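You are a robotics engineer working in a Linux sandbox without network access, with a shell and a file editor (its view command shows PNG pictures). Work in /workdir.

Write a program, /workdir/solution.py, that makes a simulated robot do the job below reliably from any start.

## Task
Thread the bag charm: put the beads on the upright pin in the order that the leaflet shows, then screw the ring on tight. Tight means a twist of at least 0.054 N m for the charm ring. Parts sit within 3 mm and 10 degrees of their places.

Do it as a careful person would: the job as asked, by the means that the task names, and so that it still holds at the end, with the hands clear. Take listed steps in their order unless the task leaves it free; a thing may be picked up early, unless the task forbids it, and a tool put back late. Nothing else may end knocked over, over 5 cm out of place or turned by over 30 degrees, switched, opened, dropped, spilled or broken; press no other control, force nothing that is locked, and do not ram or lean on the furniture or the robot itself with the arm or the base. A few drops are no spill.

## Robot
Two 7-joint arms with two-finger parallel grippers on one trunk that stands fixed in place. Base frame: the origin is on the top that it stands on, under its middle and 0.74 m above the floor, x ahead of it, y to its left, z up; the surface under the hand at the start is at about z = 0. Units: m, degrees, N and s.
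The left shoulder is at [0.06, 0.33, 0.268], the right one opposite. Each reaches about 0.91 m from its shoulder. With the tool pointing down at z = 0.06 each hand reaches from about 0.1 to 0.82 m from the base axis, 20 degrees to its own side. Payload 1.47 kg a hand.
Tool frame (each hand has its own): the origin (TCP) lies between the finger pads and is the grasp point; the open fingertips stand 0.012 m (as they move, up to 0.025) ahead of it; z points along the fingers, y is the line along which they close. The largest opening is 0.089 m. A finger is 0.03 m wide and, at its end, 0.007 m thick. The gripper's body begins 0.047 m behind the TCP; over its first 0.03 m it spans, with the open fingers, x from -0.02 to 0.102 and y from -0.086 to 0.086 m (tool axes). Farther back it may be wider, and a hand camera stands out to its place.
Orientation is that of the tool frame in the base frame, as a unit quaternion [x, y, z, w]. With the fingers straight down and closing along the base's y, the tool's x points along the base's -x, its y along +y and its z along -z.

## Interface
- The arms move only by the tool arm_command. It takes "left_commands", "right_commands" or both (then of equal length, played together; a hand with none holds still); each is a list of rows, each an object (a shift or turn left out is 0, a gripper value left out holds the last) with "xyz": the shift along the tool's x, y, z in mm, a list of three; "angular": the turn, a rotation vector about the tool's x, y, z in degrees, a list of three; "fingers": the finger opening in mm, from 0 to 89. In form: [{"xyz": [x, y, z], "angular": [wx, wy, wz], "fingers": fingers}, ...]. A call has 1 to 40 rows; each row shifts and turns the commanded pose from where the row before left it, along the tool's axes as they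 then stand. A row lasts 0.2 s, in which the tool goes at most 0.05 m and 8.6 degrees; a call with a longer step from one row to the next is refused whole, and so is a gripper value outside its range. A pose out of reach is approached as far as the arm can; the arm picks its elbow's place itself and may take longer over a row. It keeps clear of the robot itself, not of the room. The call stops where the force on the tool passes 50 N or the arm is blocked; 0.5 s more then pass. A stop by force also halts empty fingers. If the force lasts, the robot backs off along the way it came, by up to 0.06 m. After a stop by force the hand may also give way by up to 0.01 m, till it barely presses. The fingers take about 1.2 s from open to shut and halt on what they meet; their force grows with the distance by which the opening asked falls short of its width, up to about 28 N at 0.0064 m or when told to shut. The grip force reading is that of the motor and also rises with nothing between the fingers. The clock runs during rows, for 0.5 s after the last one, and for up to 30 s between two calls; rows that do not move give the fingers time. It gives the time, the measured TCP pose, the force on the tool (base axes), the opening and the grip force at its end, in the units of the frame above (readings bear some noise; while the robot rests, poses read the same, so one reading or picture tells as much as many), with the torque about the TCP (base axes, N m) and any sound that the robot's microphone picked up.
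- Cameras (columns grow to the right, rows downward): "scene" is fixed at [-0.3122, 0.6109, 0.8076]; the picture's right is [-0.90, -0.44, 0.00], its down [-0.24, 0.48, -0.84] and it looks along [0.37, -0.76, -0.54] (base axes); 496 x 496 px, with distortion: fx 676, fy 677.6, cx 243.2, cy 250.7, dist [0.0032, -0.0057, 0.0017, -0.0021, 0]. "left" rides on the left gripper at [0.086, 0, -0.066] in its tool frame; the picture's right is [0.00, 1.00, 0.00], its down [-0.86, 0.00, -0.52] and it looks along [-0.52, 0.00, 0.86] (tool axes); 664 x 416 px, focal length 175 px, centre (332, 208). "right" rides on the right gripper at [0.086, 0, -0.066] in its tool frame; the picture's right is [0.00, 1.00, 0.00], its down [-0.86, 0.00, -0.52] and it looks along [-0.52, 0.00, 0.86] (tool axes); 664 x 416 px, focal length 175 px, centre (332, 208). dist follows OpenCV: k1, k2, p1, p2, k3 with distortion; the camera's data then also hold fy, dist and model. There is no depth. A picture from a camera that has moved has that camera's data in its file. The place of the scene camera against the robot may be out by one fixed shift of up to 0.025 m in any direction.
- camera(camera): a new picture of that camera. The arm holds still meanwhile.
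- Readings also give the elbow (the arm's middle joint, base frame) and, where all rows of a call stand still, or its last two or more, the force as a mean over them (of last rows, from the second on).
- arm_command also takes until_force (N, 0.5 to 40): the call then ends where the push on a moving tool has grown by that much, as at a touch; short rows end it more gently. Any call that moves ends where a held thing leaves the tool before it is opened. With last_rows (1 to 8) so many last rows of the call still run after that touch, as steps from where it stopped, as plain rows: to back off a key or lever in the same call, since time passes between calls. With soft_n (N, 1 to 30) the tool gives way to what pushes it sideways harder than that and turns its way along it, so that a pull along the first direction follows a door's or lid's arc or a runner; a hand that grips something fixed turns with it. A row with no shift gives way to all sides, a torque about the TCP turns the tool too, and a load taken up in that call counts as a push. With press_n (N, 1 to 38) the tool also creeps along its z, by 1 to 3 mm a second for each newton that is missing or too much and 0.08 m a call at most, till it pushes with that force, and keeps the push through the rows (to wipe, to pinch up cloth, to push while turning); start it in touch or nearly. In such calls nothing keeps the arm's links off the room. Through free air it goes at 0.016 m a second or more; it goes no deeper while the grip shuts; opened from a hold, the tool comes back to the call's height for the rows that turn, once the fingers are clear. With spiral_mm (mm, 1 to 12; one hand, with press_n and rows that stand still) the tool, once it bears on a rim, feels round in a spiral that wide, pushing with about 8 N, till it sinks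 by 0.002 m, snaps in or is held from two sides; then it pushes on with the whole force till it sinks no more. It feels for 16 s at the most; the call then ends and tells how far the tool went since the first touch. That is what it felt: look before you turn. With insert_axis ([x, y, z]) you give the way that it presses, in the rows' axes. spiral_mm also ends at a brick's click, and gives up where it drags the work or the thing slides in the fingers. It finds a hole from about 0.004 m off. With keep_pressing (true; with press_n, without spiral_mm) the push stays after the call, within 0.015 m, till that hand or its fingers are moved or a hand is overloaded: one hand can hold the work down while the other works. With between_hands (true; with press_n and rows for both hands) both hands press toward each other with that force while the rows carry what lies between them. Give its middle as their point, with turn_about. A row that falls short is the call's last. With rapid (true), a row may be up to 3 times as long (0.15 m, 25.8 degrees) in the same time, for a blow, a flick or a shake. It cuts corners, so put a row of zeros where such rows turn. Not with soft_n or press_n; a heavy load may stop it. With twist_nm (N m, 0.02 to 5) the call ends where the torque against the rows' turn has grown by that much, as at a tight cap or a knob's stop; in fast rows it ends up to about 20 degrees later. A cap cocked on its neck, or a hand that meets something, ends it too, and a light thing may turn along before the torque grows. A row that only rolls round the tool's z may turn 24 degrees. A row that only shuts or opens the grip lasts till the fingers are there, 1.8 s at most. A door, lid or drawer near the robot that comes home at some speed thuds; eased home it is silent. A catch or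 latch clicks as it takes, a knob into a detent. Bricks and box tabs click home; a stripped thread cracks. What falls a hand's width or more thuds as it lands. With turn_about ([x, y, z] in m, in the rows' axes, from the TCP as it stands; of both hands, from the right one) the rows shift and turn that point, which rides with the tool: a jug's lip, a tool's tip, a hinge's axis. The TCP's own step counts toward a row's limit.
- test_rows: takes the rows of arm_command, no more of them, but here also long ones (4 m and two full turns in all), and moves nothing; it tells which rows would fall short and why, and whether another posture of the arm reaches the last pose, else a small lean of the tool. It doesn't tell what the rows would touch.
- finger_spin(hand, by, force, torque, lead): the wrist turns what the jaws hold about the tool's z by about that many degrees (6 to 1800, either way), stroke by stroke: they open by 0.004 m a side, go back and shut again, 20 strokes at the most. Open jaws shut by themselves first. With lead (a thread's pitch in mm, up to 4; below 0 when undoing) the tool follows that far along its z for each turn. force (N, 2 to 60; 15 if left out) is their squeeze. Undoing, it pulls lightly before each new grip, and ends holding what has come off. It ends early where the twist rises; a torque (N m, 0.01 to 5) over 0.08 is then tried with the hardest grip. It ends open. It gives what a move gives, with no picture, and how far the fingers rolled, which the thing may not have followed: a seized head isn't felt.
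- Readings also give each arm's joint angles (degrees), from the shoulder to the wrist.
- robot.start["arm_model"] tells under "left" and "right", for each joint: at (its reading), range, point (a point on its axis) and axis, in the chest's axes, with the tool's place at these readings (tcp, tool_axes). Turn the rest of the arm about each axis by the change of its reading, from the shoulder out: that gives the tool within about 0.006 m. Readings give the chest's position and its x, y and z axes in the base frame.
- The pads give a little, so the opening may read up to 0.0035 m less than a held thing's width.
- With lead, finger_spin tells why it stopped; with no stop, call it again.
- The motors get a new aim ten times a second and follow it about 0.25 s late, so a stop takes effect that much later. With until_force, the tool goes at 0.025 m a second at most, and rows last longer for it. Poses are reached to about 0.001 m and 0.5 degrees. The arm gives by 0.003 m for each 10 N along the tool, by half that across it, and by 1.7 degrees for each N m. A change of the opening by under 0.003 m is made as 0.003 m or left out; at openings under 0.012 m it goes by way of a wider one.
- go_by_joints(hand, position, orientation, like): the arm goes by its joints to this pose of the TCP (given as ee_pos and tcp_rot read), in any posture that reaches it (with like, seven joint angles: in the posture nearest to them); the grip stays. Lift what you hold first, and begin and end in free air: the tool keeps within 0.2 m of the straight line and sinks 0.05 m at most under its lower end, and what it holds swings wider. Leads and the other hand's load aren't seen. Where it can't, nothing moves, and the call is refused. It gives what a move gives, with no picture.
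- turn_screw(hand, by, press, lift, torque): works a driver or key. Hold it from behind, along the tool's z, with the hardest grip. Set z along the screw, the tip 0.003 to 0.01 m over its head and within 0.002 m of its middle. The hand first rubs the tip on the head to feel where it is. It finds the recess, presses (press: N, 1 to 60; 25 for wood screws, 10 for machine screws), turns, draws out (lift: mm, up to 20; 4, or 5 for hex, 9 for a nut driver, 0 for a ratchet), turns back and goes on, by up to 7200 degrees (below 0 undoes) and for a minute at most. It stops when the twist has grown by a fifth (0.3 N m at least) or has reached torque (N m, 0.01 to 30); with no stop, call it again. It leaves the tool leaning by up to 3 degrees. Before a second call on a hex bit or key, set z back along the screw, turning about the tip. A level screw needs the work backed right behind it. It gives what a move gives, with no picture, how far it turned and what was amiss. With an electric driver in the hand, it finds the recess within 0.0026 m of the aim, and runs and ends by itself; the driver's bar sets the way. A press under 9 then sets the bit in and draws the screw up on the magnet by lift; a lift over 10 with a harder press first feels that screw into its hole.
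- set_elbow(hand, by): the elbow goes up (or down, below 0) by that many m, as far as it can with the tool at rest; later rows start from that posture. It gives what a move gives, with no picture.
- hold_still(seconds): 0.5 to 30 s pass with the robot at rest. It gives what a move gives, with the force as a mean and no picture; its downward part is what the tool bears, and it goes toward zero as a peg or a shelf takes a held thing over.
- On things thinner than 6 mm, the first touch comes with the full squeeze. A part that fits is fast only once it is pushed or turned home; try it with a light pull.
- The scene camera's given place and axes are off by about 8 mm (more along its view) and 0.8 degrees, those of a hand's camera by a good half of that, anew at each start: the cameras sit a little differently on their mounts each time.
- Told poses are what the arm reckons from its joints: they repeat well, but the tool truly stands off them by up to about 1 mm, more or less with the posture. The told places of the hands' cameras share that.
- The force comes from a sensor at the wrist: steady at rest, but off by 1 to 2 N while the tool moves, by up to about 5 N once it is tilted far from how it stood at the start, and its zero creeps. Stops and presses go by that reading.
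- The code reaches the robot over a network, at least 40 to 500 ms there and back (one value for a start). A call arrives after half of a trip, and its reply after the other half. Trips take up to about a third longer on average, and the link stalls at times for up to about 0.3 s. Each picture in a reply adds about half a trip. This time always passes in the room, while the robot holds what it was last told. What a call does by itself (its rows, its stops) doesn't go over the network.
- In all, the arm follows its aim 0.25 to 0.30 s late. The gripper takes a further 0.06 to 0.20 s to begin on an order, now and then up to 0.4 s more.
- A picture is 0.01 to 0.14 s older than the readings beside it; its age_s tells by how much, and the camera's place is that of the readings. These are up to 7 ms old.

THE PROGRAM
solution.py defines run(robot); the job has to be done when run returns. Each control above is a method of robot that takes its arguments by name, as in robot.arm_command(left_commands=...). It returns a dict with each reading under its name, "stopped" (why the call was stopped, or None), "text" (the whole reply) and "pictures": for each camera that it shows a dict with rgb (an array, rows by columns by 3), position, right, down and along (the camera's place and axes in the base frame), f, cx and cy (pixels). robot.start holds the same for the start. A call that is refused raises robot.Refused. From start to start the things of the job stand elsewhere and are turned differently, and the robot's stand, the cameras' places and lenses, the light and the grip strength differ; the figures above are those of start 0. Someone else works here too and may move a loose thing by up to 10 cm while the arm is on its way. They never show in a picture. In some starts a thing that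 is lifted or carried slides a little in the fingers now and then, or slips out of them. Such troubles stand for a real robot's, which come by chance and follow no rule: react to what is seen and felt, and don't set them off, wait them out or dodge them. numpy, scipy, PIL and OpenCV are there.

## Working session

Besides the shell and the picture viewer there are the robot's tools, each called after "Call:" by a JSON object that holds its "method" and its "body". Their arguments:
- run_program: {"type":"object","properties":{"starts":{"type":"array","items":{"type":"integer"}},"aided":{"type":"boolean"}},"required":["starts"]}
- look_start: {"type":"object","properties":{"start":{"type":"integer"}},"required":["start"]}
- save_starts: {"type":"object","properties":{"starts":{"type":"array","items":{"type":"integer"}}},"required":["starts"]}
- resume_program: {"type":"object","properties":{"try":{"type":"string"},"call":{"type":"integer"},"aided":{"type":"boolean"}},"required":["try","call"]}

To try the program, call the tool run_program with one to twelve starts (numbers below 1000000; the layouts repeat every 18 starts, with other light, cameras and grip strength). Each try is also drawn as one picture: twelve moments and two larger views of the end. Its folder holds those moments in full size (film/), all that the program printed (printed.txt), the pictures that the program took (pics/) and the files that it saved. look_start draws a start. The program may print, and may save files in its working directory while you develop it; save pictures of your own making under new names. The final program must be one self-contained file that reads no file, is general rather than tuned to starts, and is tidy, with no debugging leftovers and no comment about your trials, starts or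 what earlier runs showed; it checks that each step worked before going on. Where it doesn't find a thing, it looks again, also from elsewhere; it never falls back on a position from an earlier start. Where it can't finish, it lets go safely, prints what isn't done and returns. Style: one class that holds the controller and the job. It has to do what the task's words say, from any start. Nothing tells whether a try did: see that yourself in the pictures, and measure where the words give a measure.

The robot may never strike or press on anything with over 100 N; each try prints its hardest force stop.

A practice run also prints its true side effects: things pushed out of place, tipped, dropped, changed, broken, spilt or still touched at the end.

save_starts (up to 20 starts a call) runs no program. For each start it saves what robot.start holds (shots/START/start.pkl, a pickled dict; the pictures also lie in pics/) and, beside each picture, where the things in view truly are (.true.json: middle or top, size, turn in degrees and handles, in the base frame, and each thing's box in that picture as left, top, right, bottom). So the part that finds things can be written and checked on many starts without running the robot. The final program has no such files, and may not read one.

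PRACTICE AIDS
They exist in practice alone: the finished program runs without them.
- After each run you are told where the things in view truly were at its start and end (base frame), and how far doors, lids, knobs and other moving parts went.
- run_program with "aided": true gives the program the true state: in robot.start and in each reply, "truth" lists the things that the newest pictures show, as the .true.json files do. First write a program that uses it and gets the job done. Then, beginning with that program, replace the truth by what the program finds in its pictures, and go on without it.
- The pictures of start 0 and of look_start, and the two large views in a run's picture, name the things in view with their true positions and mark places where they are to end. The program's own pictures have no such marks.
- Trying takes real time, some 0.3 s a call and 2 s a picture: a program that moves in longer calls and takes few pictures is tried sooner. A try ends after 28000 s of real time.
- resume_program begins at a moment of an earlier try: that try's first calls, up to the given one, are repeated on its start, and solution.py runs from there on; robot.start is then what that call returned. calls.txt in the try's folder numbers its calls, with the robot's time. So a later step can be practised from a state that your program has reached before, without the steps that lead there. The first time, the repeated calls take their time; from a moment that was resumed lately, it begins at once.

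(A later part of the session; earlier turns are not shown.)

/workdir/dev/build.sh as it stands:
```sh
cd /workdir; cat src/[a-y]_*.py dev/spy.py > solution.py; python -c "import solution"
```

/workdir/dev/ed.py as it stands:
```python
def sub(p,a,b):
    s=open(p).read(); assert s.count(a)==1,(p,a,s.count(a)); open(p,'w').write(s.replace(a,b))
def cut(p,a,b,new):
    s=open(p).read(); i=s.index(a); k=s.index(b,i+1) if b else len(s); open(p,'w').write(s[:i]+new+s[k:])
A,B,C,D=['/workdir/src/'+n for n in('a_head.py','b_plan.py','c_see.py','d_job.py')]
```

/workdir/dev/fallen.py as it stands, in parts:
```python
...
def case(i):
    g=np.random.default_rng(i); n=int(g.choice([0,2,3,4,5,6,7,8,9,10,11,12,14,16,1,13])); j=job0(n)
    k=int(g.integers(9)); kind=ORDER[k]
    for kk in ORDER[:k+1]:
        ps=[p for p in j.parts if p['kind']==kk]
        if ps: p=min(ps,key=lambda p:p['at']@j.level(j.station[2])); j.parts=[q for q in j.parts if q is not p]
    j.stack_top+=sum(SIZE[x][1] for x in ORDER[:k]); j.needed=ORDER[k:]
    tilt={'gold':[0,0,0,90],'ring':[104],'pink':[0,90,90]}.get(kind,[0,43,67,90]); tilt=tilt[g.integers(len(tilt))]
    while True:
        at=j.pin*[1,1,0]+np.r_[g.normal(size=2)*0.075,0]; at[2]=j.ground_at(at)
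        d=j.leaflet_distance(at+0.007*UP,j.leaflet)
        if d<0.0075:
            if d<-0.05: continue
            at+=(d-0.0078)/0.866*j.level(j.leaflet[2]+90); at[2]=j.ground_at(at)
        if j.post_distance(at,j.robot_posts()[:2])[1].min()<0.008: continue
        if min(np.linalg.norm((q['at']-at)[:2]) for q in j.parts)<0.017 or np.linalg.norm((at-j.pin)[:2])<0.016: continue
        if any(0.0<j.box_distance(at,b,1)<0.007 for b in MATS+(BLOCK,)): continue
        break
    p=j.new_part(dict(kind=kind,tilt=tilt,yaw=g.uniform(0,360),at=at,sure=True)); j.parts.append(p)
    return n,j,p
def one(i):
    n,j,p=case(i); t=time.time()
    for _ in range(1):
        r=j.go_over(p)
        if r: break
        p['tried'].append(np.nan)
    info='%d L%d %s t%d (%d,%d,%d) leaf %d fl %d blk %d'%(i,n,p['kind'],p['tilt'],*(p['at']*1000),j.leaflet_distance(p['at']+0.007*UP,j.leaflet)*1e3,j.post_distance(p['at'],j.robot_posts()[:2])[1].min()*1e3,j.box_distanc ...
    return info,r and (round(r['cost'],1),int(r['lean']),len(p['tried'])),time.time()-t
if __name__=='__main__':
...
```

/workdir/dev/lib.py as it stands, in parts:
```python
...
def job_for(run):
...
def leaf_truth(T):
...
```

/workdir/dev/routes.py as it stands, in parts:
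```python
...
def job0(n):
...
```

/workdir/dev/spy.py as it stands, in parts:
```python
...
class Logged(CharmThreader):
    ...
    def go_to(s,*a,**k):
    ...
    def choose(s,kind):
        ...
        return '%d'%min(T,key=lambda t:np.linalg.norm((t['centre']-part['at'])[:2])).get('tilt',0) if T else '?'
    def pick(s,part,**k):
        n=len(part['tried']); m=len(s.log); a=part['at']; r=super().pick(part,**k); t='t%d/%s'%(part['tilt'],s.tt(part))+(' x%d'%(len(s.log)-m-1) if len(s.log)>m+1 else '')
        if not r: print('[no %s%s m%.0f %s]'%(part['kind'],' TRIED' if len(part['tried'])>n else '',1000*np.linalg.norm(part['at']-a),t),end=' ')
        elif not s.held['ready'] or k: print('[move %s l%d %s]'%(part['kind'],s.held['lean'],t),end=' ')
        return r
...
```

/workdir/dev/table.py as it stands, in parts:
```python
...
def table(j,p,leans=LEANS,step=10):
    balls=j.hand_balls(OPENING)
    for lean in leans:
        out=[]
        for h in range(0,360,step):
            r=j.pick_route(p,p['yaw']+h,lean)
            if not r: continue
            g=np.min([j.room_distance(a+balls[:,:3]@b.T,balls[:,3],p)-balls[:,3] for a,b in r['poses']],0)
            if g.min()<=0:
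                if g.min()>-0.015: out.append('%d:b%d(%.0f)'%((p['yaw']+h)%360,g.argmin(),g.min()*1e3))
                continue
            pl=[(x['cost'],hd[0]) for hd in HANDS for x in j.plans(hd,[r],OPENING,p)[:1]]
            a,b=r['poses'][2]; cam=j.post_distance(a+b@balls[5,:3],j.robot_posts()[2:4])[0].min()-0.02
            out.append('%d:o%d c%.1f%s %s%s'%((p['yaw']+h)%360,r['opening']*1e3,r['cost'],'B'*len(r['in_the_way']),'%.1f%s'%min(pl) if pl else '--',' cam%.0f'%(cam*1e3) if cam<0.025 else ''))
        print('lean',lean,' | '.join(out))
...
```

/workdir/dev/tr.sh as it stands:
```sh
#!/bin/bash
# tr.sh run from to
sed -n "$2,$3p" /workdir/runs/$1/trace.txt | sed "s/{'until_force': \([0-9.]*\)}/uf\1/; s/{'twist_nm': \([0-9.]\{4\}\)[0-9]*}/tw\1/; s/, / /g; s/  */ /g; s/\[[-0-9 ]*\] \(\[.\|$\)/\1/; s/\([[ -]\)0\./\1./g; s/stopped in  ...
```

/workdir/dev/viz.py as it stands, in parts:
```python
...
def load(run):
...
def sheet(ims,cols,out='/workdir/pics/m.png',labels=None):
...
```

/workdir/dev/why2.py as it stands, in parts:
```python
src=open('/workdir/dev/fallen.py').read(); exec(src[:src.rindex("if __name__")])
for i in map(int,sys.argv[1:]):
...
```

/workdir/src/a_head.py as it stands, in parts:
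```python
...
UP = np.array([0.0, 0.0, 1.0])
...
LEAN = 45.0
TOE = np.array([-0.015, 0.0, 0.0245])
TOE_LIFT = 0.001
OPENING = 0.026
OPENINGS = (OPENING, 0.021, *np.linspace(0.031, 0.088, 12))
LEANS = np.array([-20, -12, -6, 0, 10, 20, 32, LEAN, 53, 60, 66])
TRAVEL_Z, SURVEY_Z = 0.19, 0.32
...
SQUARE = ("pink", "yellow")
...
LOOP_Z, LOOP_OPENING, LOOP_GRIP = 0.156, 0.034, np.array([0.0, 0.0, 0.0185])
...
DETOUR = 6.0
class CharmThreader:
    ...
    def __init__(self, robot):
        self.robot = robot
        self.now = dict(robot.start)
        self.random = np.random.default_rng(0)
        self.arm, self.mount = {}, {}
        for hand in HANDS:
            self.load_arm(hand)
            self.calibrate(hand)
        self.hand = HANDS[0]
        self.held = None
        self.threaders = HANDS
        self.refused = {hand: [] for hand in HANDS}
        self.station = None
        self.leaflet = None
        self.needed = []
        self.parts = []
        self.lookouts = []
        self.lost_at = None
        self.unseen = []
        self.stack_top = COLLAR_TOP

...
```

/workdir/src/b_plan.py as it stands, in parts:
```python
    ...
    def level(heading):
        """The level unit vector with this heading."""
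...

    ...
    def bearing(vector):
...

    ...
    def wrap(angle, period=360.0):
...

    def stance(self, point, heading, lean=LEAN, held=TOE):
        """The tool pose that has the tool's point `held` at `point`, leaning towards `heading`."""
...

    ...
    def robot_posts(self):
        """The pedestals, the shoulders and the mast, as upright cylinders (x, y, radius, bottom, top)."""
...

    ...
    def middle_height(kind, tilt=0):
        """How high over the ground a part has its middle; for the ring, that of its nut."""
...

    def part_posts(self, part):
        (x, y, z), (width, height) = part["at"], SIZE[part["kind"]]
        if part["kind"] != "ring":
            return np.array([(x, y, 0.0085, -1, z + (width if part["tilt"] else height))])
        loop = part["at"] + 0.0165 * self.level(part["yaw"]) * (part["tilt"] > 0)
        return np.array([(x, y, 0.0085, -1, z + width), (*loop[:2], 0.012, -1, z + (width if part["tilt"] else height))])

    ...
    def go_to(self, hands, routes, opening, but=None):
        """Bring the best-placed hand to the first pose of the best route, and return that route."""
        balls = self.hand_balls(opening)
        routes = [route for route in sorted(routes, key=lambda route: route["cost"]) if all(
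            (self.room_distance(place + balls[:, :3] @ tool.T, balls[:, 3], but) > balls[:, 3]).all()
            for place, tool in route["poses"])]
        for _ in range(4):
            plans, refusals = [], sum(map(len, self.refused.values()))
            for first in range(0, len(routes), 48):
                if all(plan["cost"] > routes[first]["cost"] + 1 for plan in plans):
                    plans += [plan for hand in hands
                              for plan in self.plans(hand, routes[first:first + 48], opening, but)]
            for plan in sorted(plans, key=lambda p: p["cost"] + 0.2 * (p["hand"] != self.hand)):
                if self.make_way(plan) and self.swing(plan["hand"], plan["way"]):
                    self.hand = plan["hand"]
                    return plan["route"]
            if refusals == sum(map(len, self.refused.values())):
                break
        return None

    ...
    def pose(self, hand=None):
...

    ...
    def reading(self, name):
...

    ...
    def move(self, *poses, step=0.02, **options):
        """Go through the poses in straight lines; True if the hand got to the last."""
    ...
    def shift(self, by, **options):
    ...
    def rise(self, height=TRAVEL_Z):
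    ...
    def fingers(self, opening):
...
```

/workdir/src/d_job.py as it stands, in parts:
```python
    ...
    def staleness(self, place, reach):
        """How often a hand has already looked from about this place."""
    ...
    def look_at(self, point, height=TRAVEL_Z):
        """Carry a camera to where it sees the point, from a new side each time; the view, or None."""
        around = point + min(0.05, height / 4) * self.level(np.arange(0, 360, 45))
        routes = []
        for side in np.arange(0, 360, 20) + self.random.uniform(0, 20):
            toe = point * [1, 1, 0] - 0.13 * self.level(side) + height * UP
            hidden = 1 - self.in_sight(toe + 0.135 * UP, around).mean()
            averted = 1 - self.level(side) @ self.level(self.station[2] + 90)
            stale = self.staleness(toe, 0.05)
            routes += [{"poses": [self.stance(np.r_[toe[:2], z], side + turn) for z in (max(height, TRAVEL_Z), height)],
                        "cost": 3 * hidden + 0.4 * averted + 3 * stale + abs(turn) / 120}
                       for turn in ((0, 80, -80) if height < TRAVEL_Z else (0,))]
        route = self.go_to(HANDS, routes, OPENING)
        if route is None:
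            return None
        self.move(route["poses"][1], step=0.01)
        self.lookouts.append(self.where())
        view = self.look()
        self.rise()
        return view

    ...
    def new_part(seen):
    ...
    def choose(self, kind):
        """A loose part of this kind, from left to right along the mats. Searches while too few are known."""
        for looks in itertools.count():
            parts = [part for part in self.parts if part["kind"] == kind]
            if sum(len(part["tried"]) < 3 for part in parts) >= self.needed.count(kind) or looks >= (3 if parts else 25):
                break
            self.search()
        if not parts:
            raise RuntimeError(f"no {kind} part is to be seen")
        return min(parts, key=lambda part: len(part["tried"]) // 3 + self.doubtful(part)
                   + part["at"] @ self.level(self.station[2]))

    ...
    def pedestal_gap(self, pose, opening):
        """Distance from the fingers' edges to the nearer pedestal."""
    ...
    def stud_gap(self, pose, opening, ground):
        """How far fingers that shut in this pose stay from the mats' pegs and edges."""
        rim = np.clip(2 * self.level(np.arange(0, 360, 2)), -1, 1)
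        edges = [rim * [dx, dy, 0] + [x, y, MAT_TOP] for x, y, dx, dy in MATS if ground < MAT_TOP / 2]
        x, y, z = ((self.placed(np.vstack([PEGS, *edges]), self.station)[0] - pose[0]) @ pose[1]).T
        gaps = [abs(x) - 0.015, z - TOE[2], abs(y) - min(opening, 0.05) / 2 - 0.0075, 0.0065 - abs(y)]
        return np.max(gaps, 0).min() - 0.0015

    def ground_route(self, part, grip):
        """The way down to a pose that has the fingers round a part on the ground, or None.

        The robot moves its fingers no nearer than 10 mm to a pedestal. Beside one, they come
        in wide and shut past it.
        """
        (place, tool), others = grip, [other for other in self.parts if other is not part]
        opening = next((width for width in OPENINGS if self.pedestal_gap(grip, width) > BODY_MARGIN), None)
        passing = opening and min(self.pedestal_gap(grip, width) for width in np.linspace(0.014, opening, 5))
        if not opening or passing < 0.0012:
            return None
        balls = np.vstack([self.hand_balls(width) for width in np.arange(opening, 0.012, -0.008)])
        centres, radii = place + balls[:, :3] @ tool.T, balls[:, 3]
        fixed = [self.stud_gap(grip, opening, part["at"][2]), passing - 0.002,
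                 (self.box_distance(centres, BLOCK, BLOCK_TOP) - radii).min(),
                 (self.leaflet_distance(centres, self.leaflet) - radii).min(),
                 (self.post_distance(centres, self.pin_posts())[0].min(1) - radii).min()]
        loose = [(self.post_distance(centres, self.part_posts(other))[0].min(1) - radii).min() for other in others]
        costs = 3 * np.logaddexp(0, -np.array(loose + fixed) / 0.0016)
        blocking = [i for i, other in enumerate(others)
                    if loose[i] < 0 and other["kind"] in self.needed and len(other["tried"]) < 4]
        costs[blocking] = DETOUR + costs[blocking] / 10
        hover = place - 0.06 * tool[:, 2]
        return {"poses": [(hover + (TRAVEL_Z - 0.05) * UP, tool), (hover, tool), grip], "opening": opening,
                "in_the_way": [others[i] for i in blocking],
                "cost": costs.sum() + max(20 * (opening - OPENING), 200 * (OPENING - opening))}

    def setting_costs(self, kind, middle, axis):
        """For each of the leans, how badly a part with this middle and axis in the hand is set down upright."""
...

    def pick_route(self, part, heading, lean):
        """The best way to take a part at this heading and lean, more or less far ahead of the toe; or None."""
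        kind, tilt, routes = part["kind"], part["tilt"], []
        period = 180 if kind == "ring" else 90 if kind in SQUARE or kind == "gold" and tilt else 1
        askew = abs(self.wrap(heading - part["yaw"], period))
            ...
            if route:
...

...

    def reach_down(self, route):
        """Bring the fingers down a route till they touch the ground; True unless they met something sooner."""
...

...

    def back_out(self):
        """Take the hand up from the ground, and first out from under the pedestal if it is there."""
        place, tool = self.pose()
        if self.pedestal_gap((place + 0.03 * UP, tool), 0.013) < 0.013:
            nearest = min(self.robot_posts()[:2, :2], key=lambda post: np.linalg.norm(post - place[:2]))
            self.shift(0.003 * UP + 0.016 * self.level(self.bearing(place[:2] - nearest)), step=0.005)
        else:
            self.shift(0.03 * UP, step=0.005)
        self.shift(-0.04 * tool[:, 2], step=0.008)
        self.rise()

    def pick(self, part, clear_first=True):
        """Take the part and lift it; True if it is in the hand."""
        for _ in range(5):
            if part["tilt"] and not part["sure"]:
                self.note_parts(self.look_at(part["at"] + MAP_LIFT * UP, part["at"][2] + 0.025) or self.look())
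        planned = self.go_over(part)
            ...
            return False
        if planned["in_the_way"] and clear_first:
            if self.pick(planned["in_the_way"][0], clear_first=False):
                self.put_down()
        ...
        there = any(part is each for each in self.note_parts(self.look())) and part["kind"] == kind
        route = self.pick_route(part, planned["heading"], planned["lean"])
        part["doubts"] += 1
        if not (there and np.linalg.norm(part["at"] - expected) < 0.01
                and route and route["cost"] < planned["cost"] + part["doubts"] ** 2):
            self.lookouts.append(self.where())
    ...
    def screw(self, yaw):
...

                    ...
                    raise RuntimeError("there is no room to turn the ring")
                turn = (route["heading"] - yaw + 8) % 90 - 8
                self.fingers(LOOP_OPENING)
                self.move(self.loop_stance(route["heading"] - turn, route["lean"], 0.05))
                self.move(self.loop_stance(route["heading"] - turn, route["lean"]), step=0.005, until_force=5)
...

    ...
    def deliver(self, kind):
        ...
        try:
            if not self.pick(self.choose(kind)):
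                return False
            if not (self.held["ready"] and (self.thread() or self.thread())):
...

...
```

```bash
cd /workdir && export OMP_NUM_THREADS=1 OPENBLAS_NUM_THREADS=1; ls -la runs/024*/log.pkl | awk '{print $5,$9}'; cat > dev/moved.py <<'E'
import sys; sys.path.insert(0,'/workdir/dev')
from viz import *
for run in sys.argv[1:]:
    L=load(run)[1:]; last={}; print(run,len(L))
    for i,e in enumerate(L):
        names=[t['name'] for t in e['truth']]
        for t in e['truth']:
            if 'centre' not in t: continue
            c=np.array(t['centre']); S=last.setdefault(t['name'],[]); k=(c,t.get('tilt',0),t.get('yaw',0),i)
            near=[n for n,s in enumerate(S) if np.abs(s[0]-c).max()<0.0025 and abs(s[1]-k[1])<10]
            if near: S[near[-1]]=(S[near[-1]][0],k[1],k[2],i); continue
            if S and c[2]<0.03 or 'leaf' in t['name'] and S:
                s=min(S,key=lambda s:np.linalg.norm(s[0]-c))
                if i>3: print('  look',s[3],'->',i,e['tag'],t['name'],(s[0]*1000).astype(int),'->',(c*1000).astype(int),k[1])
            S.append(k)
E
python dev/moved.py 024_start11 024_start14 024_start7 024_start15
cat > dev/picks.sh <<'E'
#!/bin/bash
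# picks.sh run fromlook tolook
a=$(grep -n "LOOK $2 " /workdir/runs/$1/trace.txt | cut -d: -f1); b=$(grep -n "LOOK $3 " /workdir/runs/$1/trace.txt | cut -d: -f1)
/workdir/dev/tr.sh $1 $a $b 300 | grep -v "^ plans\|^ go_\|^ parts\|^GO [a-z]* {'cost'\|^ T \|^==" | grep -v "^ arm . n[0-9]* t[0-9]* [^\"]*$" | sed "s/'//g; s/opening: /o/; s/heading: /h/; s/lean: /l/; s/cost: /c/; s/ ready.*//; s/ Tz [^ ]*//; s/[a-z]* hand out of reach approached as far as the arm can//; s/^ arm //" | awk '/LOOK/{printf "L%s ",$2; next} {if($0!=p) print; p=$0}' | cut -c1-${4:-130}
E
chmod +x dev/picks.sh; grep -n "SLIP" runs/024_start11/trace.txt; dev/picks.sh 024_start11 17 75 | grep -v "n1 2[16].0 "
```

```text
28501933 runs/024_start11/log.pkl
8496807 runs/024_start14/log.pkl
8888915 runs/024_start15/log.pkl
8447080 runs/024_start7/log.pkl
024_start11 222
  look 6 -> 7 pick teal white round bead [ 153 -378   13] -> [ 156 -410   13] 0
  look 16 -> 17 look_at purple purple round bead [ 104 -202   13] -> [ 116 -265    8] 113
  look 25 -> 26 look_at purple bag charm leaflet [ 383 -237  133] -> [ 386 -238  133] 0
  look 47 -> 48 look_at purple bag charm leaflet [ 386 -238  133] -> [ 391 -240  133] 0
  look 159 -> 160 look_at purple bag charm leaflet [ 391 -240  133] -> [ 395 -241  133] 0
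  look 215 -> 216 look_at purple bag charm leaflet [ 395 -241  133] -> [ 398 -243  133] 0
024_start14 44
  look 7 -> 7 pick teal white round bead [ 130 -154   13] -> [ 184 -148   14] 67
  look 16 -> 17 pick white white round bead [ 184 -148   14] -> [ 181 -166   14] 67
  look 17 -> 18 pick white white round bead [ 130 -154   13] -> [ 127 -184   13] 0
  look 16 -> 22 pick white white round bead [ 184 -148   14] -> [ 180 -156   13] 0
024_start7 45
  look 4 -> 5 pick gold gold flat bead [ 191 -138   10] -> [ 201 -152   10] 0
  look 4 -> 7 pick gold gold flat bead [ 191 -138   10] -> [ 173 -140   10] 0
024_start15 45
  look 8 -> 9 pick teal white round bead [ 152 -379   13] -> [ 150 -383   13] 0
  look 10 -> 11 pick teal white round bead [ 150 -383   13] -> [ 155 -389   13] 0
  look 10 -> 11 pick teal charm ring [ 190 -383   22] -> [ 221 -368    9] 120
  look 12 -> 13 pick teal white round bead [ 155 -389   13] -> [ 156 -409   13] 0
  look 19 -> 20 pick pink pink square bead [ 216 -438   13] -> [ 198 -413   12] 0
  look 37 -> 38 pick ring charm ring [ 221 -368    9] -> [ 118 -176   11] 104
  look 39 -> 40 pick ring charm ring [ 118 -176   11] -> [ 131 -153   22] 0
308:SLIP
L17  CHOSE [ .1159 -.2659 . ] 0 0 {purple: 1.1}
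GO left None .0s
GO left {o.067 c20.244 h240.0 l45.0
l n1 67.27272727272727 t485 [.1425 -.2206 .2112] F [.3 .6 .1] w .0671 
L18  CHOSE [ .1157 -.2655 . ] 90 0 {purple: 28.8}
L19 GO right None .0s
GO left {o.062 c29.89 h-113.27 l66.0
l n1 62.090909090909086 t524 [.1446 -.198 .1888] F [.4 .4 .4] w .0625 
L20  CHOSE [ .1155 -.2661 . ] 71.3125466695669 -143.27047313180734 {purple: 50.8}
GO left None .0s
GO left {o.067 c35.876 h-113.27 l66.0
l n1 67.27272727272727 t539 [.1444 -.1988 .1884] F [.4 .4 .6] w .0671 
L21 l n1 67.27272727272727 t544 [.1446 -.1998 .0489] F [-.1 .5 .4] w .0671 
l n10 uf4 t546 [.1334 -.2249 .036] F [.0 .6 .6] w .0671 ["TOUCH@3
 CHOSE [ .1154 -.2662 . ] 71.3125466695669 -143.27047313180734 {purple: 65.5}
L22 L23 GO left None .0s
GO left {o.057 c30.989 h245.78 l66.0
l n1 56.90909090909091 t587 [.1454 -.1978 .1885] F [.0 .3 .6] w .0572 
L24 l n1 62.090909090909086 t592 [.1452 -.1976 .048] F [-.3 .7 .6] w .062 
l n10 uf4 t595 [.1345 -.2244 .0356] F [-.7 2.0 1.3] w .062 ["TOUCH@3
 CHOSE [ .1151 -.266 . ] 90.0 35.78017645555019 {purple: 94.3}
L25 L26 L27 L28 L29 GO left None .0s
GO left {o.062 c35.271 h245.78 l66.0
l n1 62.090909090909086 t678 [.1448 -.1987 .1887] F [.0 .4 .6] w .062 
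L30 l n1 62.090909090909086 t682 [.1449 -.1984 .0483] F [-.2 .6 .6] w .062 
l n11 uf4 t685 [.1336 -.2242 .0358] F [-.1 .6 .5] w .062 ["TOUCH@3
L31 L32 L33  CHOSE [ .1159 -.2646 . ] 90.0 35.78017645555019 {purple: 143.3}
L34 GO right None .0s
GO left {o.052 c30.204 h63.003 l-20.0
l n1 51.72727272727273 t782 [.1287 -.2376 .2248] F [-.4 .2 .0] w .0513 
L35 l n1 67.27272727272727 t788 [.1286 -.238 .0845] F [-.5 .1 .3] w .0671 
l n10 uf4 t791 [.1217 -.2534 .0474] F [-.3 -.5 1.1] w .0671 ["TOUCH@6
L36 L37 L38  CHOSE [ .1142 -.2672 . ] 71.92410805981206 -136.99669640988952 {purple: 158.9}
L39 L40 GO right None .0s
GO left {o.041 c29.493 h59.507 l-20.0
l n1 41.36363636363637 t894 [.1318 -.2392 .2246] F [-.3 .0 -.2] w .0411 
L41 l n1 62.090909090909086 t900 [.1313 -.2396 .0846] F [-.4 -.2 .1] w .062 
l n11 uf4 t903 [.1215 -.2538 .0486] F [-1.0 .4 1.4] w .062 ["TOUCH@6
L42 L43 L44  CHOSE [ .1135 -.2675 . ] 79.7395842378652 -140.49276658617447 {purple: 173.2}
L45 L46 L47 L48 L49 GO left None .0s
GO right {o.088 c39.601 h-100.493 l66.0
r n1 88.0 t1062 [.1279 -.1947 .1887] F [.1 -.8 .0] w .0876 
L50 r n1 88.0 t1067 [.128 -.1947 .0479] F [.2 -.6 -.3] w .0876 
r n10 uf4 t1071 [.1201 -.235 .0302] F [.1 .2 .7] w .088 ["TOUCH@8
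 REFUSED go_by_joints it found no way there; nothing moved
L51 L52 L53  CHOSE [ .1145 -.2649 . ] 79.7395842378652 -140.49276658617447 {purple: 219.6}
r n17 t1128 [-.0177 -.2273 .0934] F [.4 -1.5 .4] w .0876 [": row 14 (row 14: the arm would meet the robots body; short by .01 m an
L54 GO right None .0s
GO left {o.041 c29.503 h61.486 l-20.0
l n1 41.36363636363637 t1155 [.1291 -.2379 .2251] F [-.4 .1 -.1] w .0411 
L55 l n1 62.090909090909086 t1160 [.129 -.2377 .0844] F [-.6 .1 .0] w .062 
l n10 uf4 t1163 [.1221 -.2546 .0487] F [-1.1 -.4 .7] w .0625 ["TOUCH@6
L56 L57 L58  CHOSE [ .1137 -.2675 . ] 90.0 22.586927645190237 {purple: 231.6}
r n17 t1224 [.1484 -.3999 .0901] F [-.7 1.1 -1.1] w .0876 [": row 14 (row 14: the arm would meet the robots body; short by .009 m 
L59 L60 L61 GO left None .0s
GO left {o.057 c36.349 h241.831 l66.0
l n1 56.90909090909091 t1284 [.15 -.2011 .1888] F [-.5 .6 .2] w .0572 
L62 l n1 56.90909090909091 t1289 [.1488 -.2011 .0487] F [-.6 .3 .3] w .0572 
l n11 uf4 t1292 [.138 -.2257 .0364] F [-1.3 1.7 .9] w .0572 ["TOUCH@3
L63 L64  REFUSED go_by_joints it found no way there; nothing moved
L65  CHOSE [ .1153 -.2659 . ] 90.0 31.831301576703535 {purple: 260.1}
r n17 t1366 [-.0196 -.2398 .1045] F [.8 -2.0 1.1] w .0876 [": row 13 (row 13: the arm would meet the robots body; short by .01 m a
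L66 GO right None .0s
GO left {o.047 c40.064 h58.701 l-20.0
l n1 46.54545454545454 t1399 [.1313 -.2387 .225] F [-.8 -.4 .1] w .046 
L67 l n1 62.090909090909086 t1404 [.1314 -.2386 .0847] F [-.8 -.4 .4] w .062 
l n10 uf4 t1407 [.1231 -.2537 .0488] F [-1.3 .0 1.2] w .062 ["TOUCH@5
L68 L69 L70  CHOSE [ .1143 -.2671 -. ] 90.0 32.341197574452096 {purple: 271.6}
 REFUSED go_by_joints it found no way there; nothing moved
L71 r n17 t1506 [.1546 -.3975 .0882] F [-.6 .5 -.7] w .0876 [": row 14 (row 14: the arm would meet the robots body; short by .006 
L72 L73 r n17 t1536 [-.0204 -.2415 .1055] F [.7 -2.2 1.1] w .0876 [": row 12 (row 12: the arm would meet the robots body; short by
L74 GO right None .0s
GO left {o.057 c42.371 h-115.036 l66.0
l n1 56.90909090909091 t1562 [.1469 -.1975 .1878] F [-.2 .4 .4] w .0572 
L75 
```

```bash
cd /workdir && export OMP_NUM_THREADS=1 OPENBLAS_NUM_THREADS=1; for p in "25 26" "47 48" "159 160"; do set -- $p; a=$(grep -n "LOOK $1 " runs/024_start11/trace.txt | cut -d: -f1); b=$(grep -n "LOOK $2 " runs/024_start11/trace.txt | cut -d: -f1); sed -n "$((a-1)),${b}p" runs/024_start11/trace.txt | grep -v "parts\| T \|plans\|^GO" | sed 's/  */ /g; s/, / /g; s/Tz [^ ]* //' | cut -c1-130; done; python - <<'E'
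exec(open('/workdir/dev/lib.py').read())
j,L=job_for('024_start11'); print(L[30]['leaflet'],leaf_truth(L[0]['truth']))
sheet([L[i]['pic']['rgb'][:330,100:564] for i in (18,35,26,48)],2)
E
```

```text
 arm l n17 t608 [0.2449 -0.2724 0.055] F [-1.7 0.4 2.7] w 0.0625 [ 45 37 29 110 82 11 -120] 
 LOOK 25 look_at purple
 arm l n9 t611 [0.2483 -0.2717 0.2158] F [-0.3 0.3 0.2] w 0.0625 [ 49 16 21 114 56 25 -85] 
 go_ l n0 t615 [0.3841 0.067 0.3563] F [-0.1 0.4 0.6] w 0.062 [ 28 -18 -10 125 44 76 -100] 
 go_ r n0 t617 [0.3046 -0.5534 0.281] F [-0.1 -0.8 -0.4] w 0.0264 [ 16 -36 -48 128 -19 86 -23] 
 go_ r n0 t620 [0.2298 -0.4772 0.2362] F [-0.2 0.1 -0.8] w 0.0264 [ 8 -42 -48 139 -12 94 -79] 
 go_ r n0 t622 [0.1678 -0.3906 0.2182] F [-0.5 0.7 -1.6] w 0.026 [ 3 -49 -49 151 -5 102 -134] 
 arm r n17 t626 [0.1673 -0.391 0.0526] F [-0.4 0.8 -1.1] w 0.026 [ 23 -25 -81 163 -12 67 -151] 
 LOOK 26 look_at purple
 arm l n17 t1020 [0.0795 -0.14 0.0535] F [-0.4 0.3 0.2] w 0.062 [ 58 19 16 133 69 42 -137] 
 LOOK 47 look_at purple
 arm l n9 t1023 [0.0799 -0.1395 0.2174] F [-0.5 0.4 0.0] w 0.062 [ 55 -3 15 131 56 59 -114] 
 go_ l n0 t1026 [0.2461 -0.2813 0.218] F [-0.8 -0.2 0.2] w 0.062 [ 55 17 14 110 57 30 -87] 
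 arm l n17 t1030 [0.246 -0.2808 0.0542] F [-2.9 1.4 5.0] w 0.0625 [ 52 36 21 108 80 17 -119] 
 LOOK 48 look_at purple
 arm r n10 t3117 [0.2124 -0.3529 0.1284] F [-2.5 -0.5 1.3] w 0.0876 [-46 -33 61 156 5 82 143] 
 LOOK 159 look_at purple
 arm r n5 t3120 [0.2118 -0.3527 0.2173] F [-2.2 -0.4 1.3] w 0.0876 [-40 -43 49 148 2 98 135] 
== purple
 go_ r n0 t3124 [0.2386 -0.3454 0.2766] F [-2.2 -0.4 1.2] w 0.0876 [-27 -40 22 140 3 102 70] 
 go_ r n0 t3126 [0.2487 -0.3747 0.33] F [-2.2 -0.3 1.0] w 0.0876 [-13 -37 -5 131 4 107 4] 
 go_ r n0 t3128 [0.2573 -0.4146 0.2823] F [-2.2 -0.1 1.1] w 0.0876 [ -2 -36 -30 136 5 99 -64] 
 go_ r n0 t3131 [0.2564 -0.4381 0.2175] F [-1.8 0.3 1.3] w 0.0876 [ 10 -33 -57 141 5 90 -132] 
 arm r n9 t3134 [0.2561 -0.4374 0.1283] F [-2.8 0.3 3.2] w 0.0876 [ 19 -22 -70 148 7 76 -143] 
 LOOK 160 look_at purple
[  0.29   -0.211 253.991] [   0.289   -0.21  -106.   ]
```

View /workdir/pics/m.png

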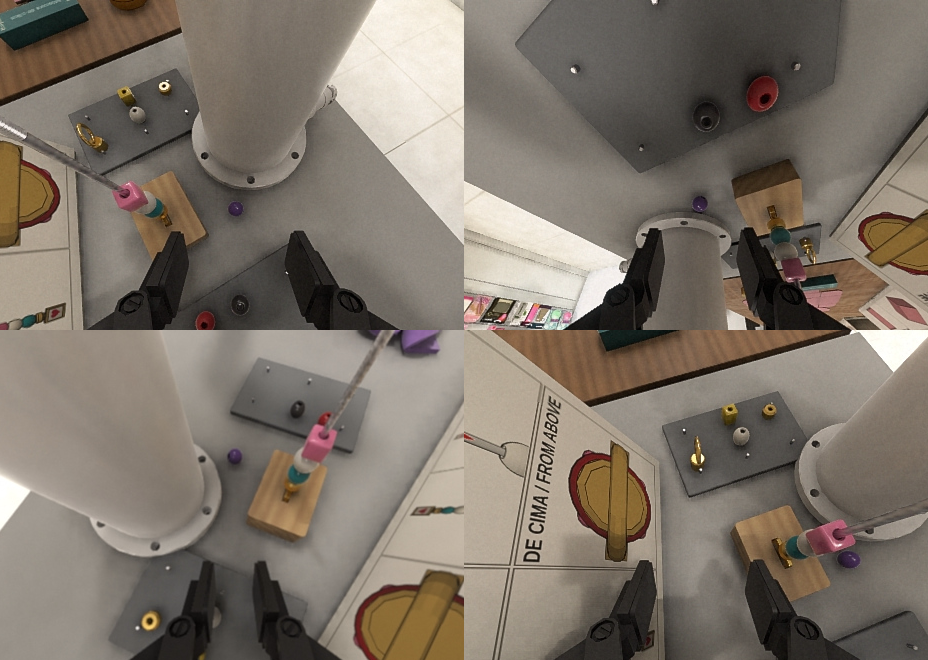

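```bash
cd /workdir && t(){ a=$(grep -n "LOOK $2 " runs/$1/trace.txt | cut -d: -f1); b=$(grep -n "LOOK $3 " runs/$1/trace.txt | cut -d: -f1); echo "--- $1"; dev/tr.sh $1 $((a-3)) $b 250 | grep -v "^ plans\|^ go_\|^ parts\|^==" | sed "s/'//g; s/opening: /o/; s/heading: /h/; s/lean: /l/; s/cost: /c/; s/ ready.*//; s/ Tz [^ ]*//; s/^ arm //; s/[a-z]* hand out of reach approached as far as the arm can//" | head -${4:-14} | cut -c1-110; }; t 024_start7 4 5 13; t 024_start7 6 7 13; t 024_start15 19 20 13; t 024_start14 17 18 14;  t 024_start14 6 7 24
```

```text
--- 024_start7
GO left {o.026 c2.43 h245.0 l45.0
l n1 26.0 t43 [.2145 -.0932 .2174] F [.3 -.9 .7] w .0259 
l n8 t46 [.2147 -.0927 .0768] F [.4 -.9 .8] w .0259 
 LOOK 4 pick gold
 T gold flat bead [.191 -.138 .01] -89.0 0
 T gold flat bead [.112 -.434 .01] -114.0 0
l n1 26.0 t48 [.2144 -.0929 .0769] F [.2 -.9 .9] w .0259 
l n3 t49 [.2046 -.1118 .0553] F [.3 -.8 .8] w .0259 
l n10 uf4 t52 [.1977 -.1297 .0359] F [2.8 -.8 1.6] w .0264 
l n14 uf3 t53 [.1972 -.1303 .0347] F [1.4 -1.1 1.5] w .0264 ["TOUCH@5
l n5 t55 [.1974 -.13 .0357] F [4.4 -2.9 -.6] w .0269 
l n4 t56 [.1972 -.13 .0357] F [6.3 -3.6 -1.4] w .0272 
l n4 t58 [.1971 -.1298 .0357] F [8.6 -3.3 -1.6] w .0275 
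--- 024_start7
GO left {o.026 c.357 h285.0 l45.0
l n1 26.0 t82 [.1883 -.1042 .2171] F [.2 -.3 .5] w .0256 
l n7 t84 [.1885 -.1041 .078] F [.2 -.4 .4] w .0256 
 LOOK 6 pick gold
 T gold flat bead [.201 -.152 .01] -83.0 0
 T gold flat bead [.112 -.434 .01] -114.0 0
l n1 26.0 t87 [.1888 -.1039 .0781] F [.4 -.2 .3] w .0256 
l n3 t88 [.1938 -.1249 .0559] F [.5 -.2 .6] w .0256 
l n10 uf4 t91 [.1992 -.1461 .0348] F [.5 -.3 .3] w .0256 
l n14 uf3 t92 [.1995 -.1462 .0346] F [.5 -.4 .9] w .0256 ["TOUCH@2
l n5 t94 [.1995 -.1446 .0365] F [.3 -.1 .4] w .0256 
l n3 t95 [.1991 -.1465 .0349] F [.4 -.4 .2] w .0256 
l n5 t97 [.1997 -.1448 .0358] F [.2 -.3 .3] w .0256 
--- 024_start15
GO right {o.026 c.801 h170.0 l45.0
r n1 26.0 t446 [.264 -.446 .2172] F [-.3 .0 .1] w .0265 
r n8 t449 [.2643 -.4471 .0771] F [-.3 -.1 .2] w .0265 
 LOOK 19 pick pink
 T pink square bead [.216 -.438 .013] -100.0 0
r n1 26.0 t451 [.2644 -.4472 .0775] F [.0 -.1 .0] w .0265 
r n3 t452 [.2436 -.442 .0561] F [-.3 -.2 -.1] w .0265 
r n11 uf4 t456 [.2235 -.4386 .0347] F [-.2 -.1 .2] w .0265 
r n14 uf3 t457 [.2233 -.439 .0342] F [-.1 -.1 .4] w .0265 ["TOUCH@3
r n4 t459 [.2221 -.4383 .0357] F [-.1 .0 .1] w .0265 
r n4 t460 [.2232 -.4395 .0346] F [-.3 -.1 .2] w .0265 
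r n4 t462 [.2221 -.4382 .0352] F [-.1 -.1 .2] w .0265 
r n1 0 t463 [.222 -.4382 .0352] F [-.2 -.1 .2] w .0 
--- 024_start14
GO left {o.026 c.041 h230.0 l45.0
l n1 26.0 t344 [.1626 -.1162 .2172] F [-.7 .8 -1.6] w .0264 
l n7 t346 [.1629 -.1173 .0766] F [-.6 .7 -1.8] w .0264 
 LOOK 17 pick white
 T white round bead [.13 -.154 .013] -123.0 0
 T white round bead [.181 -.166 .014] 72.0 67
l n1 26.0 t348 [.1631 -.1173 .0771] F [-.6 .6 -1.6] w .0264 
l n3 t350 [.1472 -.1322 .0572] F [-.7 .7 -1.5] w .0264 
l n11 uf4 t352 [.1341 -.1484 .0343] F [-.7 .7 -1.7] w .0264 
l n14 uf3 t354 [.1345 -.1482 .0343] F [-.6 .9 -1.1] w .0264 ["TOUCH@2
l n4 t355 [.1337 -.1489 .0353] F [-1.0 .8 -1.8] w .0264 
l n1 0 t356 [.1337 -.1489 .0353] F [-.8 .7 -1.8] w .0 
l n1 26.0 t358 [.1337 -.1488 .0353] F [-.8 .8 -1.9] w .026 
l n7 t360 [.1337 -.1482 .0652] F [-.8 .7 -1.7] w .026 
--- 024_start14
GO right {o.021 c1.726 h95.0 l45.0
r n1 21.0 t118 [.1612 -.4392 .2173] F [-.9 1.0 .5] w .0208 
r n7 t121 [.1604 -.4399 .0768] F [-.5 .8 .5] w .0208 
 LOOK 6 pick teal
 T teal round bead [.114 -.395 .013] -99.0 0
r n1 21.0 t123 [.1602 -.44 .0771] F [-.4 .8 .6] w .0208 
r n3 t124 [.1585 -.4183 .0567] F [-.4 1.0 .9] w .0208 
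r n11 uf4 t127 [.1568 -.3963 .0344] F [-.6 .9 .9] w .0208 ["TOUCH@11
r n14 uf3 t128 [.1568 -.3964 .0344] F [-.4 .8 .9] w .0208 ["TOUCH@3
r n5 t130 [.1568 -.3966 .0353] F [-.1 1.0 .5] w .0208 
r n1 0 t132 [.1569 -.3967 .0353] F [-.5 1.0 .7] w .0148 
r n4 t133 [.1587 -.3972 .036] F [-29.2 8.8 -3.7] w .0148 
r n6 t135 [.1706 -.4348 .0676] F [-.4 .7 .5] w .0148 
r n8 t137 [.1707 -.4349 .2182] F [-.6 .8 .1] w .0148 
GO right {o.026 c.047} 3.3s
r n10 t144 [.2007 -.1662 .0575] F [-.2 1.5 1.2] w .0148 
r n10 uf4 t147 [.1853 -.1555 .0391] F [-.6 1.5 1.8] w .0148 ["TOUCH@10
r n14 uf3 t148 [.1857 -.1555 .0391] F [-.2 1.4 1.3] w .0148 ["TOUCH@2
r n1 26.0 t149 [.1855 -.1555 .039] F [-.4 1.5 1.2] w .0264 
r n7 t151 [.1857 -.1556 .0688] F [-.1 1.5 1.0] w .0264 
r n6 t154 [.2075 -.1736 .097] F [-.2 1.5 1.1] w .0264 
r n7 t156 [.207 -.1736 .2184] F [-.3 1.7 .7] w .0264 
 CHOSE [ .1144 -.3958 .006 ] 0 0 {teal: 27.7}
GO right {o.078 c3.78 h120.0 l45.0
```

```bash
cd /workdir && cat > dev/t.sh <<'E'
#!/bin/bash
cd /workdir; a=$(grep -n "LOOK $2 " runs/$1/trace.txt | cut -d: -f1); b=$(grep -n "LOOK $3 " runs/$1/trace.txt | cut -d: -f1); echo "--- $1"; dev/tr.sh $1 $((a-3)) $b 250 | grep -v "^ plans\|^ go_\|^ parts\|^==\|^ T " | sed "s/'//g; s/opening: /o/; s/heading: /h/; s/lean: /l/; s/cost: /c/; s/ ready.*//; s/ Tz [^ ]*//; s/^ arm //; s/[a-z]* hand out of reach approached as far as the arm can//" | head -${4:-14} | cut -c1-110
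E
chmod +x dev/t.sh; dev/t.sh 024_start15 8 9 14; dev/t.sh 024_start15 9 10 1; dev/t.sh 024_start15 10 11 22; dev/t.sh 024_start15 12 13 1; grep "parts" runs/024_start15/trace.txt | head -12 | cut -c1-100
```

```text
--- 024_start15
GO right {o.088 c17.848 h170.0 l45.0
r n1 88.0 t141 [.2053 -.3879 .2171] F [.0 -.4 -.1] w .088 
r n8 t143 [.2039 -.3871 .0756] F [-.1 -.2 .2] w .088 
 LOOK 8 pick teal
r n1 88.0 t146 [.2038 -.388 .076] F [-.3 -.4 -.1] w .088 
r n3 t148 [.1837 -.3836 .0553] F [.3 -.4 .0] w .088 
r n11 uf4 t151 [.1631 -.3806 .0345] F [-.1 -.1 -.1] w .088 
r n14 uf3 t153 [.1633 -.3806 .0299] F [-.2 -.5 .2] w .088 ["TOUCH@6
r n6 t155 [.1622 -.3796 .0341] F [.1 -.3 -.2] w .088 
r n4 t156 [.1628 -.3802 .0343] F [.0 -.3 .0] w .088 
r n1 0 t158 [.1624 -.3825 .0344] F [-2.5 -8.6 1.6] w .0192 
r n1 88.0 t161 [.1618 -.3843 .0345] F [-.8 1.4 .7] w .0875 
r n4 t163 [.1765 -.3892 .0368] F [.0 -.4 -.1] w .088 
r n6 t165 [.2046 -.3929 .065] F [.4 -.4 -.7] w .088 
--- 024_start15
GO right {o.026 c14.893 h350.0 l-20.0
--- 024_start15
GO right {o.083 c18.499 h156.689 l45.0
r n1 82.81818181818181 t207 [.1926 -.4026 .2174] F [-.2 -.3 -.3] w .0829 
r n8 t210 [.1924 -.4029 .0766] F [.0 -.2 .0] w .0829 
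 LOOK 10 pick teal
r n1 72.45454545454545 t213 [.1926 -.4032 .0767] F [-.3 -.2 -.1] w .0729 
r n3 t214 [.1761 -.3942 .0562] F [-.2 -.6 .1] w .0729 
r n10 uf4 t217 [.1563 -.3854 .0348] F [-.2 -.4 .0] w .0729 
r n14 uf3 t219 [.1569 -.3862 .029] F [-.2 -.6 .2] w .0729 ["TOUCH@8
r n8 t222 [.1565 -.3854 .0351] F [-.1 -.3 -.2] w .0729 
r n4 t223 [.1569 -.3865 .0352] F [-.2 -.3 -.4] w .0729 
r n4 t225 [.1567 -.3849 .0353] F [-.2 -.3 -.2] w .0729 
r n1 0 t227 [.1567 -.3851 .0352] F [-.2 -.4 -.1] w .0157 
r n4 t229 [.1707 -.3954 .0389] F [.0 -3.2 2.3] w .0105 
SLIP
r n1 26.0 t231 [.1725 -.3964 .0396] F [-.4 -.2 .0] w .0259 
MEET False
r n1 26.0 t232 [.1726 -.3965 .0396] F [-.3 -.2 -.2] w .0259 
r n6 t234 [.1698 -.3947 .0689] F [-.3 -.2 -.2] w .0259 
r n6 t236 [.1958 -.4061 .0967] F [-.2 -.2 -.1] w .0259 
r n7 t238 [.1961 -.4056 .2184] F [-.1 -.2 -.2] w .0259 
 CHOSE [ .1172 -.3989 .006 ] 0 0 {teal: 58.4}
GO right {o.072 c2.017 h120.0 l45.0
--- 024_start15
GO right {o.021 c2.105 h95.0 l45.0
  parts gol gol red gol rin pin pur whi whi
  parts red gol pur whi bla gol? gol? rin? pin? whi?
  parts yel gol rin pin whi red? gol? pur? whi? bla?
  parts pur red gol whi bla yel? gol? rin? pin? whi?
  parts pur rin whi bla whi red? yel? gol? pin?
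  parts yel gol rin tea pin whi pur? whi? bla? red?
  parts rin yel tea gol whi pin? pur? whi? bla? red?
  parts yel pin rin whi/43:-13 tea? gol? pur? whi? bla? red?
  parts yel rin tea gol whi bla pin? pur? whi? red?
  parts yel gol tea whi yel/90:-120 rin? bla? pin? pur? whi? red?
  parts yel tea pin whi rin gol? bla? pur? whi? red?
  parts yel tea gol whi rin pin? bla? pur? whi? red?
```

```bash
cd /workdir && export OMP_NUM_THREADS=1 OPENBLAS_NUM_THREADS=1; cp -r src /tmp/src_024; python - <<'E'
exec(open('dev/ed.py').read())
sub(A,'''OPENING = 0.026
OPENINGS = (OPENING, 0.021, *np.linspace(0.031, 0.088, 12))
''','''NARROW, OPENING, WIDEST = 0.021, 0.026, 0.088
''')
sub(A,'''        self.parts = []
''','''        self.parts = []
        self.waiting = []
''')
sub(B,'''                    self.hand = plan["hand"]
                    return plan["route"]''','''                    self.hand = plan["hand"]
                    if not self.held and abs(self.reading("grip_width") - opening) > 0.003:
                        self.fingers(opening)
                    return plan["route"]''')
sub(D,'''                turn = (route["heading"] - yaw + 8) % 90 - 8
                self.fingers(LOOP_OPENING)
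''','''                turn = (route["heading"] - yaw + 8) % 90 - 8
''')
sub(B,'''            return np.array([(x, y, 0.0085, -1, z + (width if part["tilt"] else height))])''','''            radius = 0.0095 if part["kind"] in SQUARE else 0.0085
            return np.array([(x, y, radius, -1, z + (width if part["tilt"] else height))])''')
sub(D,'''        self.move(route["poses"][1], step=0.01)
''','''        self.move(route["poses"][1], step=0.01, until_force=5)
''')
sub(D,'sum(len(part["tried"]) < 3 for part in parts)','sum(len(part["tried"]) % 4 < 3 for part in parts)')
sub(D,'def ground_route(self, part, grip):','def ground_route(self, part, grip, least=OPENING):')
sub(D,'''        opening = next((width for width in OPENINGS if self''','''        widths = np.r_[np.arange(least, WIDEST - 0.003, 0.005), WIDEST]
        opening = next((width for width in widths if self''')
sub(D,'''        blocking = [i for i, other in enumerate(others)
                    if loose[i] < 0 and other["kind"] in self.needed and len(other["tried"]) < 4]''','''        blocking = [i for i, other in enumerate(others) if loose[i] < 0 and self.movable(other)]''')
sub(D,'''    def ground_route(''','''    def movable(self, part):
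        """True if the part may be set aside to make way for another."""
        return (part["kind"] in self.needed and len(part["tried"]) < 4
                and all(part is not other for other in self.waiting))

    def ground_route(''')
sub(D,'return np.max(gaps, 0).min() - 0.0015','return np.max(gaps, 0).min() - 0.0025')
cut(D,'    def pick_route(','    def reach_down(','''    def pick_route(self, part, heading, lean, aside):
        """The best way to take a part at this heading and lean, more or less far ahead of the toe; or None.

        With the hand `aside` of the part, one finger sweeps it to the other.
        """
        kind, tilt, routes = part["kind"], part["tilt"], []
        period = 180 if kind == "ring" else 90 if kind in SQUARE or kind == "gold" and tilt else 1
        askew = abs(self.wrap(heading - part["yaw"], period))
        axis = np.sin(np.radians(tilt)) * self.level(part["yaw"]) + np.cos(np.radians(tilt)) * UP
        side, slope = np.copysign(1, lean), np.tan(np.radians(max(abs(lean), 1)))
        aheads = np.linspace(0.0045 * (1 - slope) / (1 + slope), min(0.0055 / slope, 0.024), 6 * (askew <= 30))
        foot = part["at"] + aside * self.level(heading + 90)
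        for ahead, least in itertools.product(aheads, [OPENING + 2 * abs(aside)] + [NARROW] * (aside == 0)):
            toe = foot - side * ahead * self.level(heading) + (TOE_LIFT - ahead * slope / 6) * UP
            place, tool = self.stance(toe, heading, lean, TOE * [side, 1, 1])
            route = self.ground_route(part, (place, tool), least)
            if route:
                route.update(heading=heading, lean=lean, aside=aside, ready=lean == LEAN and not (tilt or aside),
                             axis=axis @ tool, middle=(foot + self.middle_height(kind, tilt) * UP - place) @ tool)
                route["cost"] += (ahead * slope / 0.003) ** 2 + (askew / 14) ** 2 + abs(aside) / 0.005
                route["cost"] += self.staleness(route["poses"][1][0] + tool @ TOE, 0.015)
                route["cost"] += 3 * sum(abs(self.wrap(heading - each)) < 12 for each in part["tried"])
                if not route["ready"]:
                    setting = self.setting_costs(kind, route["middle"], route["axis"]).min()
                    route["cost"] += DETOUR + min(3 * np.sqrt(setting), 8)
                routes.append(route)
        return min(routes, key=lambda route: route["cost"], default=None)

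    def go_over(self, part):
        """Bring a hand over the part; gives the route down to it.

        Only a hard case is tried at every lean, and at last from aside and with leeway to brush things.
        """
        for leans, step, asides, leeway, limit in (([LEAN], 5, [0], 0, DETOUR), (LEANS, 10, [0], 0, 17),
                                                   (LEANS, 10, [0, -0.01, 0.01, -0.02, 0.02], 0.008, 45)):
            part["leeway"] = leeway
            routes = [self.pick_route(part, part["yaw"] + turn, lean, aside)
                      for lean in leans for turn in range(0, 360, step) for aside in asides]
            routes = [route for route in routes if route and route["cost"] < limit]
            route = self.go_to(self.threaders, routes, OPENING, part)
            if route:
                return route
        return None

''')
cut(D,'    def back_out(','    def pick(','''    def back_out(self):
        """Take the hand up from the ground: off any peg, and out from under the pedestal if it is there."""
        place, tool = self.pose()
        if self.pedestal_gap((place + 0.03 * UP, tool), 0.013) < 0.013:
            nearest = min(self.robot_posts()[:2, :2], key=lambda post: np.linalg.norm(post - place[:2]))
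            outward = self.level(self.bearing(place[:2] - nearest))
            lift = 0.005 * UP + 0.001 * outward
            if self.pedestal_gap((place + lift, tool), self.reading("grip_width")) > 0.002:
                self.shift(lift, step=0.003)
            self.shift(0.003 * UP + 0.016 * outward, step=0.005)
        else:
            self.shift(0.03 * UP, step=0.005)
        self.shift(-0.04 * tool[:, 2], step=0.008)
        self.rise()

''')
sub(D,'def pick(self, part, clear_first=True):','def pick(self, part):')
sub(D,'''        if planned["in_the_way"] and clear_first:
            if self.pick(planned["in_the_way"][0], clear_first=False):''','''        if planned["in_the_way"]:
            self.waiting.append(part)
            if self.pick(planned["in_the_way"][0]):''')
sub(D,'''planned["heading"], planned["lean"])''','''planned["heading"], planned["lean"], planned["aside"])''')
sub(D,'''        if not (there and np.linalg.norm(part["at"] - expected) < 0.01
                and route and route["cost"]''','''        if not (there and np.linalg.norm(part["at"] - expected) < 0.01 and route and not route["in_the_way"]
                and route["cost"]''')
sub(D,'''        try:
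            if not self.pick(self.choose(kind)):''','''        self.waiting = []
        try:
            if not self.pick(self.choose(kind)):''')
sub('dev/spy.py',"or k: print('[move","or s.waiting: print('[move")
sub('dev/table.py',"p['yaw']+h,lean)","p['yaw']+h,lean,0)")
sub('dev/why2.py',"p['yaw']+h,lean)","p['yaw']+h,lean,0)")
sub('dev/fallen.py',"int(r['lean']),len(p['tried']))","int(r['lean']),float(r['aside']),int(r['heading']),int(r['opening']*1e3))")
sub('dev/fallen.py',"round(r['cost'],1)","round(float(r['cost']),1)")
sub('dev/fallen.py',"r[0]>30","r[0]>22")
sub('dev/fallen.py',"    p=j.new_part(","    if i==1000: n=11; j=job0(11); kind='purple'; tilt=67; at=np.array([0.116,-0.265,0]); j.parts=[q for q in j.parts if q['kind']!='purple']\n    p=j.new_part(")
E
python dev/fallen.py 0 1000 28 31 36 51 67 79 94 112 119 8 10 25 41 74 109 113
```

```text
1000 L11 purple t67 (116,-265,0) leaf 134 fl 13 blk 36 (20.2, 53, -0.02, 250, 81)
28 L11 gold t0 (158,-329,0) leaf 83 fl 18 blk 7 None
31 L9 ring t104 (195,-244,0) leaf 51 fl 83 blk 13 (28.4, -12, 0.0, 500, 21)
36 L7 teal t43 (156,-307,30) leaf 108 fl 19 blk -3 None
51 L7 ring t104 (255,-315,0) leaf 7 fl 116 blk 56 (33.7, 60, 0.01, 428, 46)
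67 L14 pink t90 (167,-318,30) leaf 138 fl 28 blk -3 (23.4, 45, -0.02, 565, 66)
79 L2 ring t104 (120,-259,0) leaf 156 fl 20 blk 32 (27.2, 53, 0.0, 222, 21)
94 L0 white t90 (126,-276,0) leaf 172 fl 9 blk 26 (37.1, 66, -0.02, 248, 81)
112 L4 teal t90 (132,-273,0) leaf 109 fl 16 blk 20 (35.3, 60, -0.02, 237, 66)
119 L7 ring t104 (258,-356,0) leaf 7 fl 120 blk 68 (22.7, 53, 0.0, 401, 21)
8 L12 white t0 (2,-304,0) leaf 309 fl 17 blk 150 (8.9, 60, 0.01, 327, 65)
10 L14 ring t104 (196,-308,30) leaf 112 fl 58 blk -2 (20.1, 45, 0.0, 218, 21)
25 L9 teal t90 (177,-220,0) leaf 66 fl 85 blk 37 (15.0, 32, 0.0, 626, 26)
41 L11 ring t104 (196,-290,30) leaf 76 fl 62 blk -2 (20.2, -6, 0.0, 317, 26)
74 L4 ring t104 (191,-234,0) leaf 57 fl 86 blk 23 (15.4, 53, 0.0, 250, 26)
109 L9 purple t43 (176,-384,6) leaf 77 fl 50 blk 62 (16.4, 32, 0.0, 565, 26)
113 L5 gold t90 (171,-457,6) leaf 99 fl 96 blk 135 (18.9, 60, 0.0, 435, 26)
none 2 of 17 time 11.5
```

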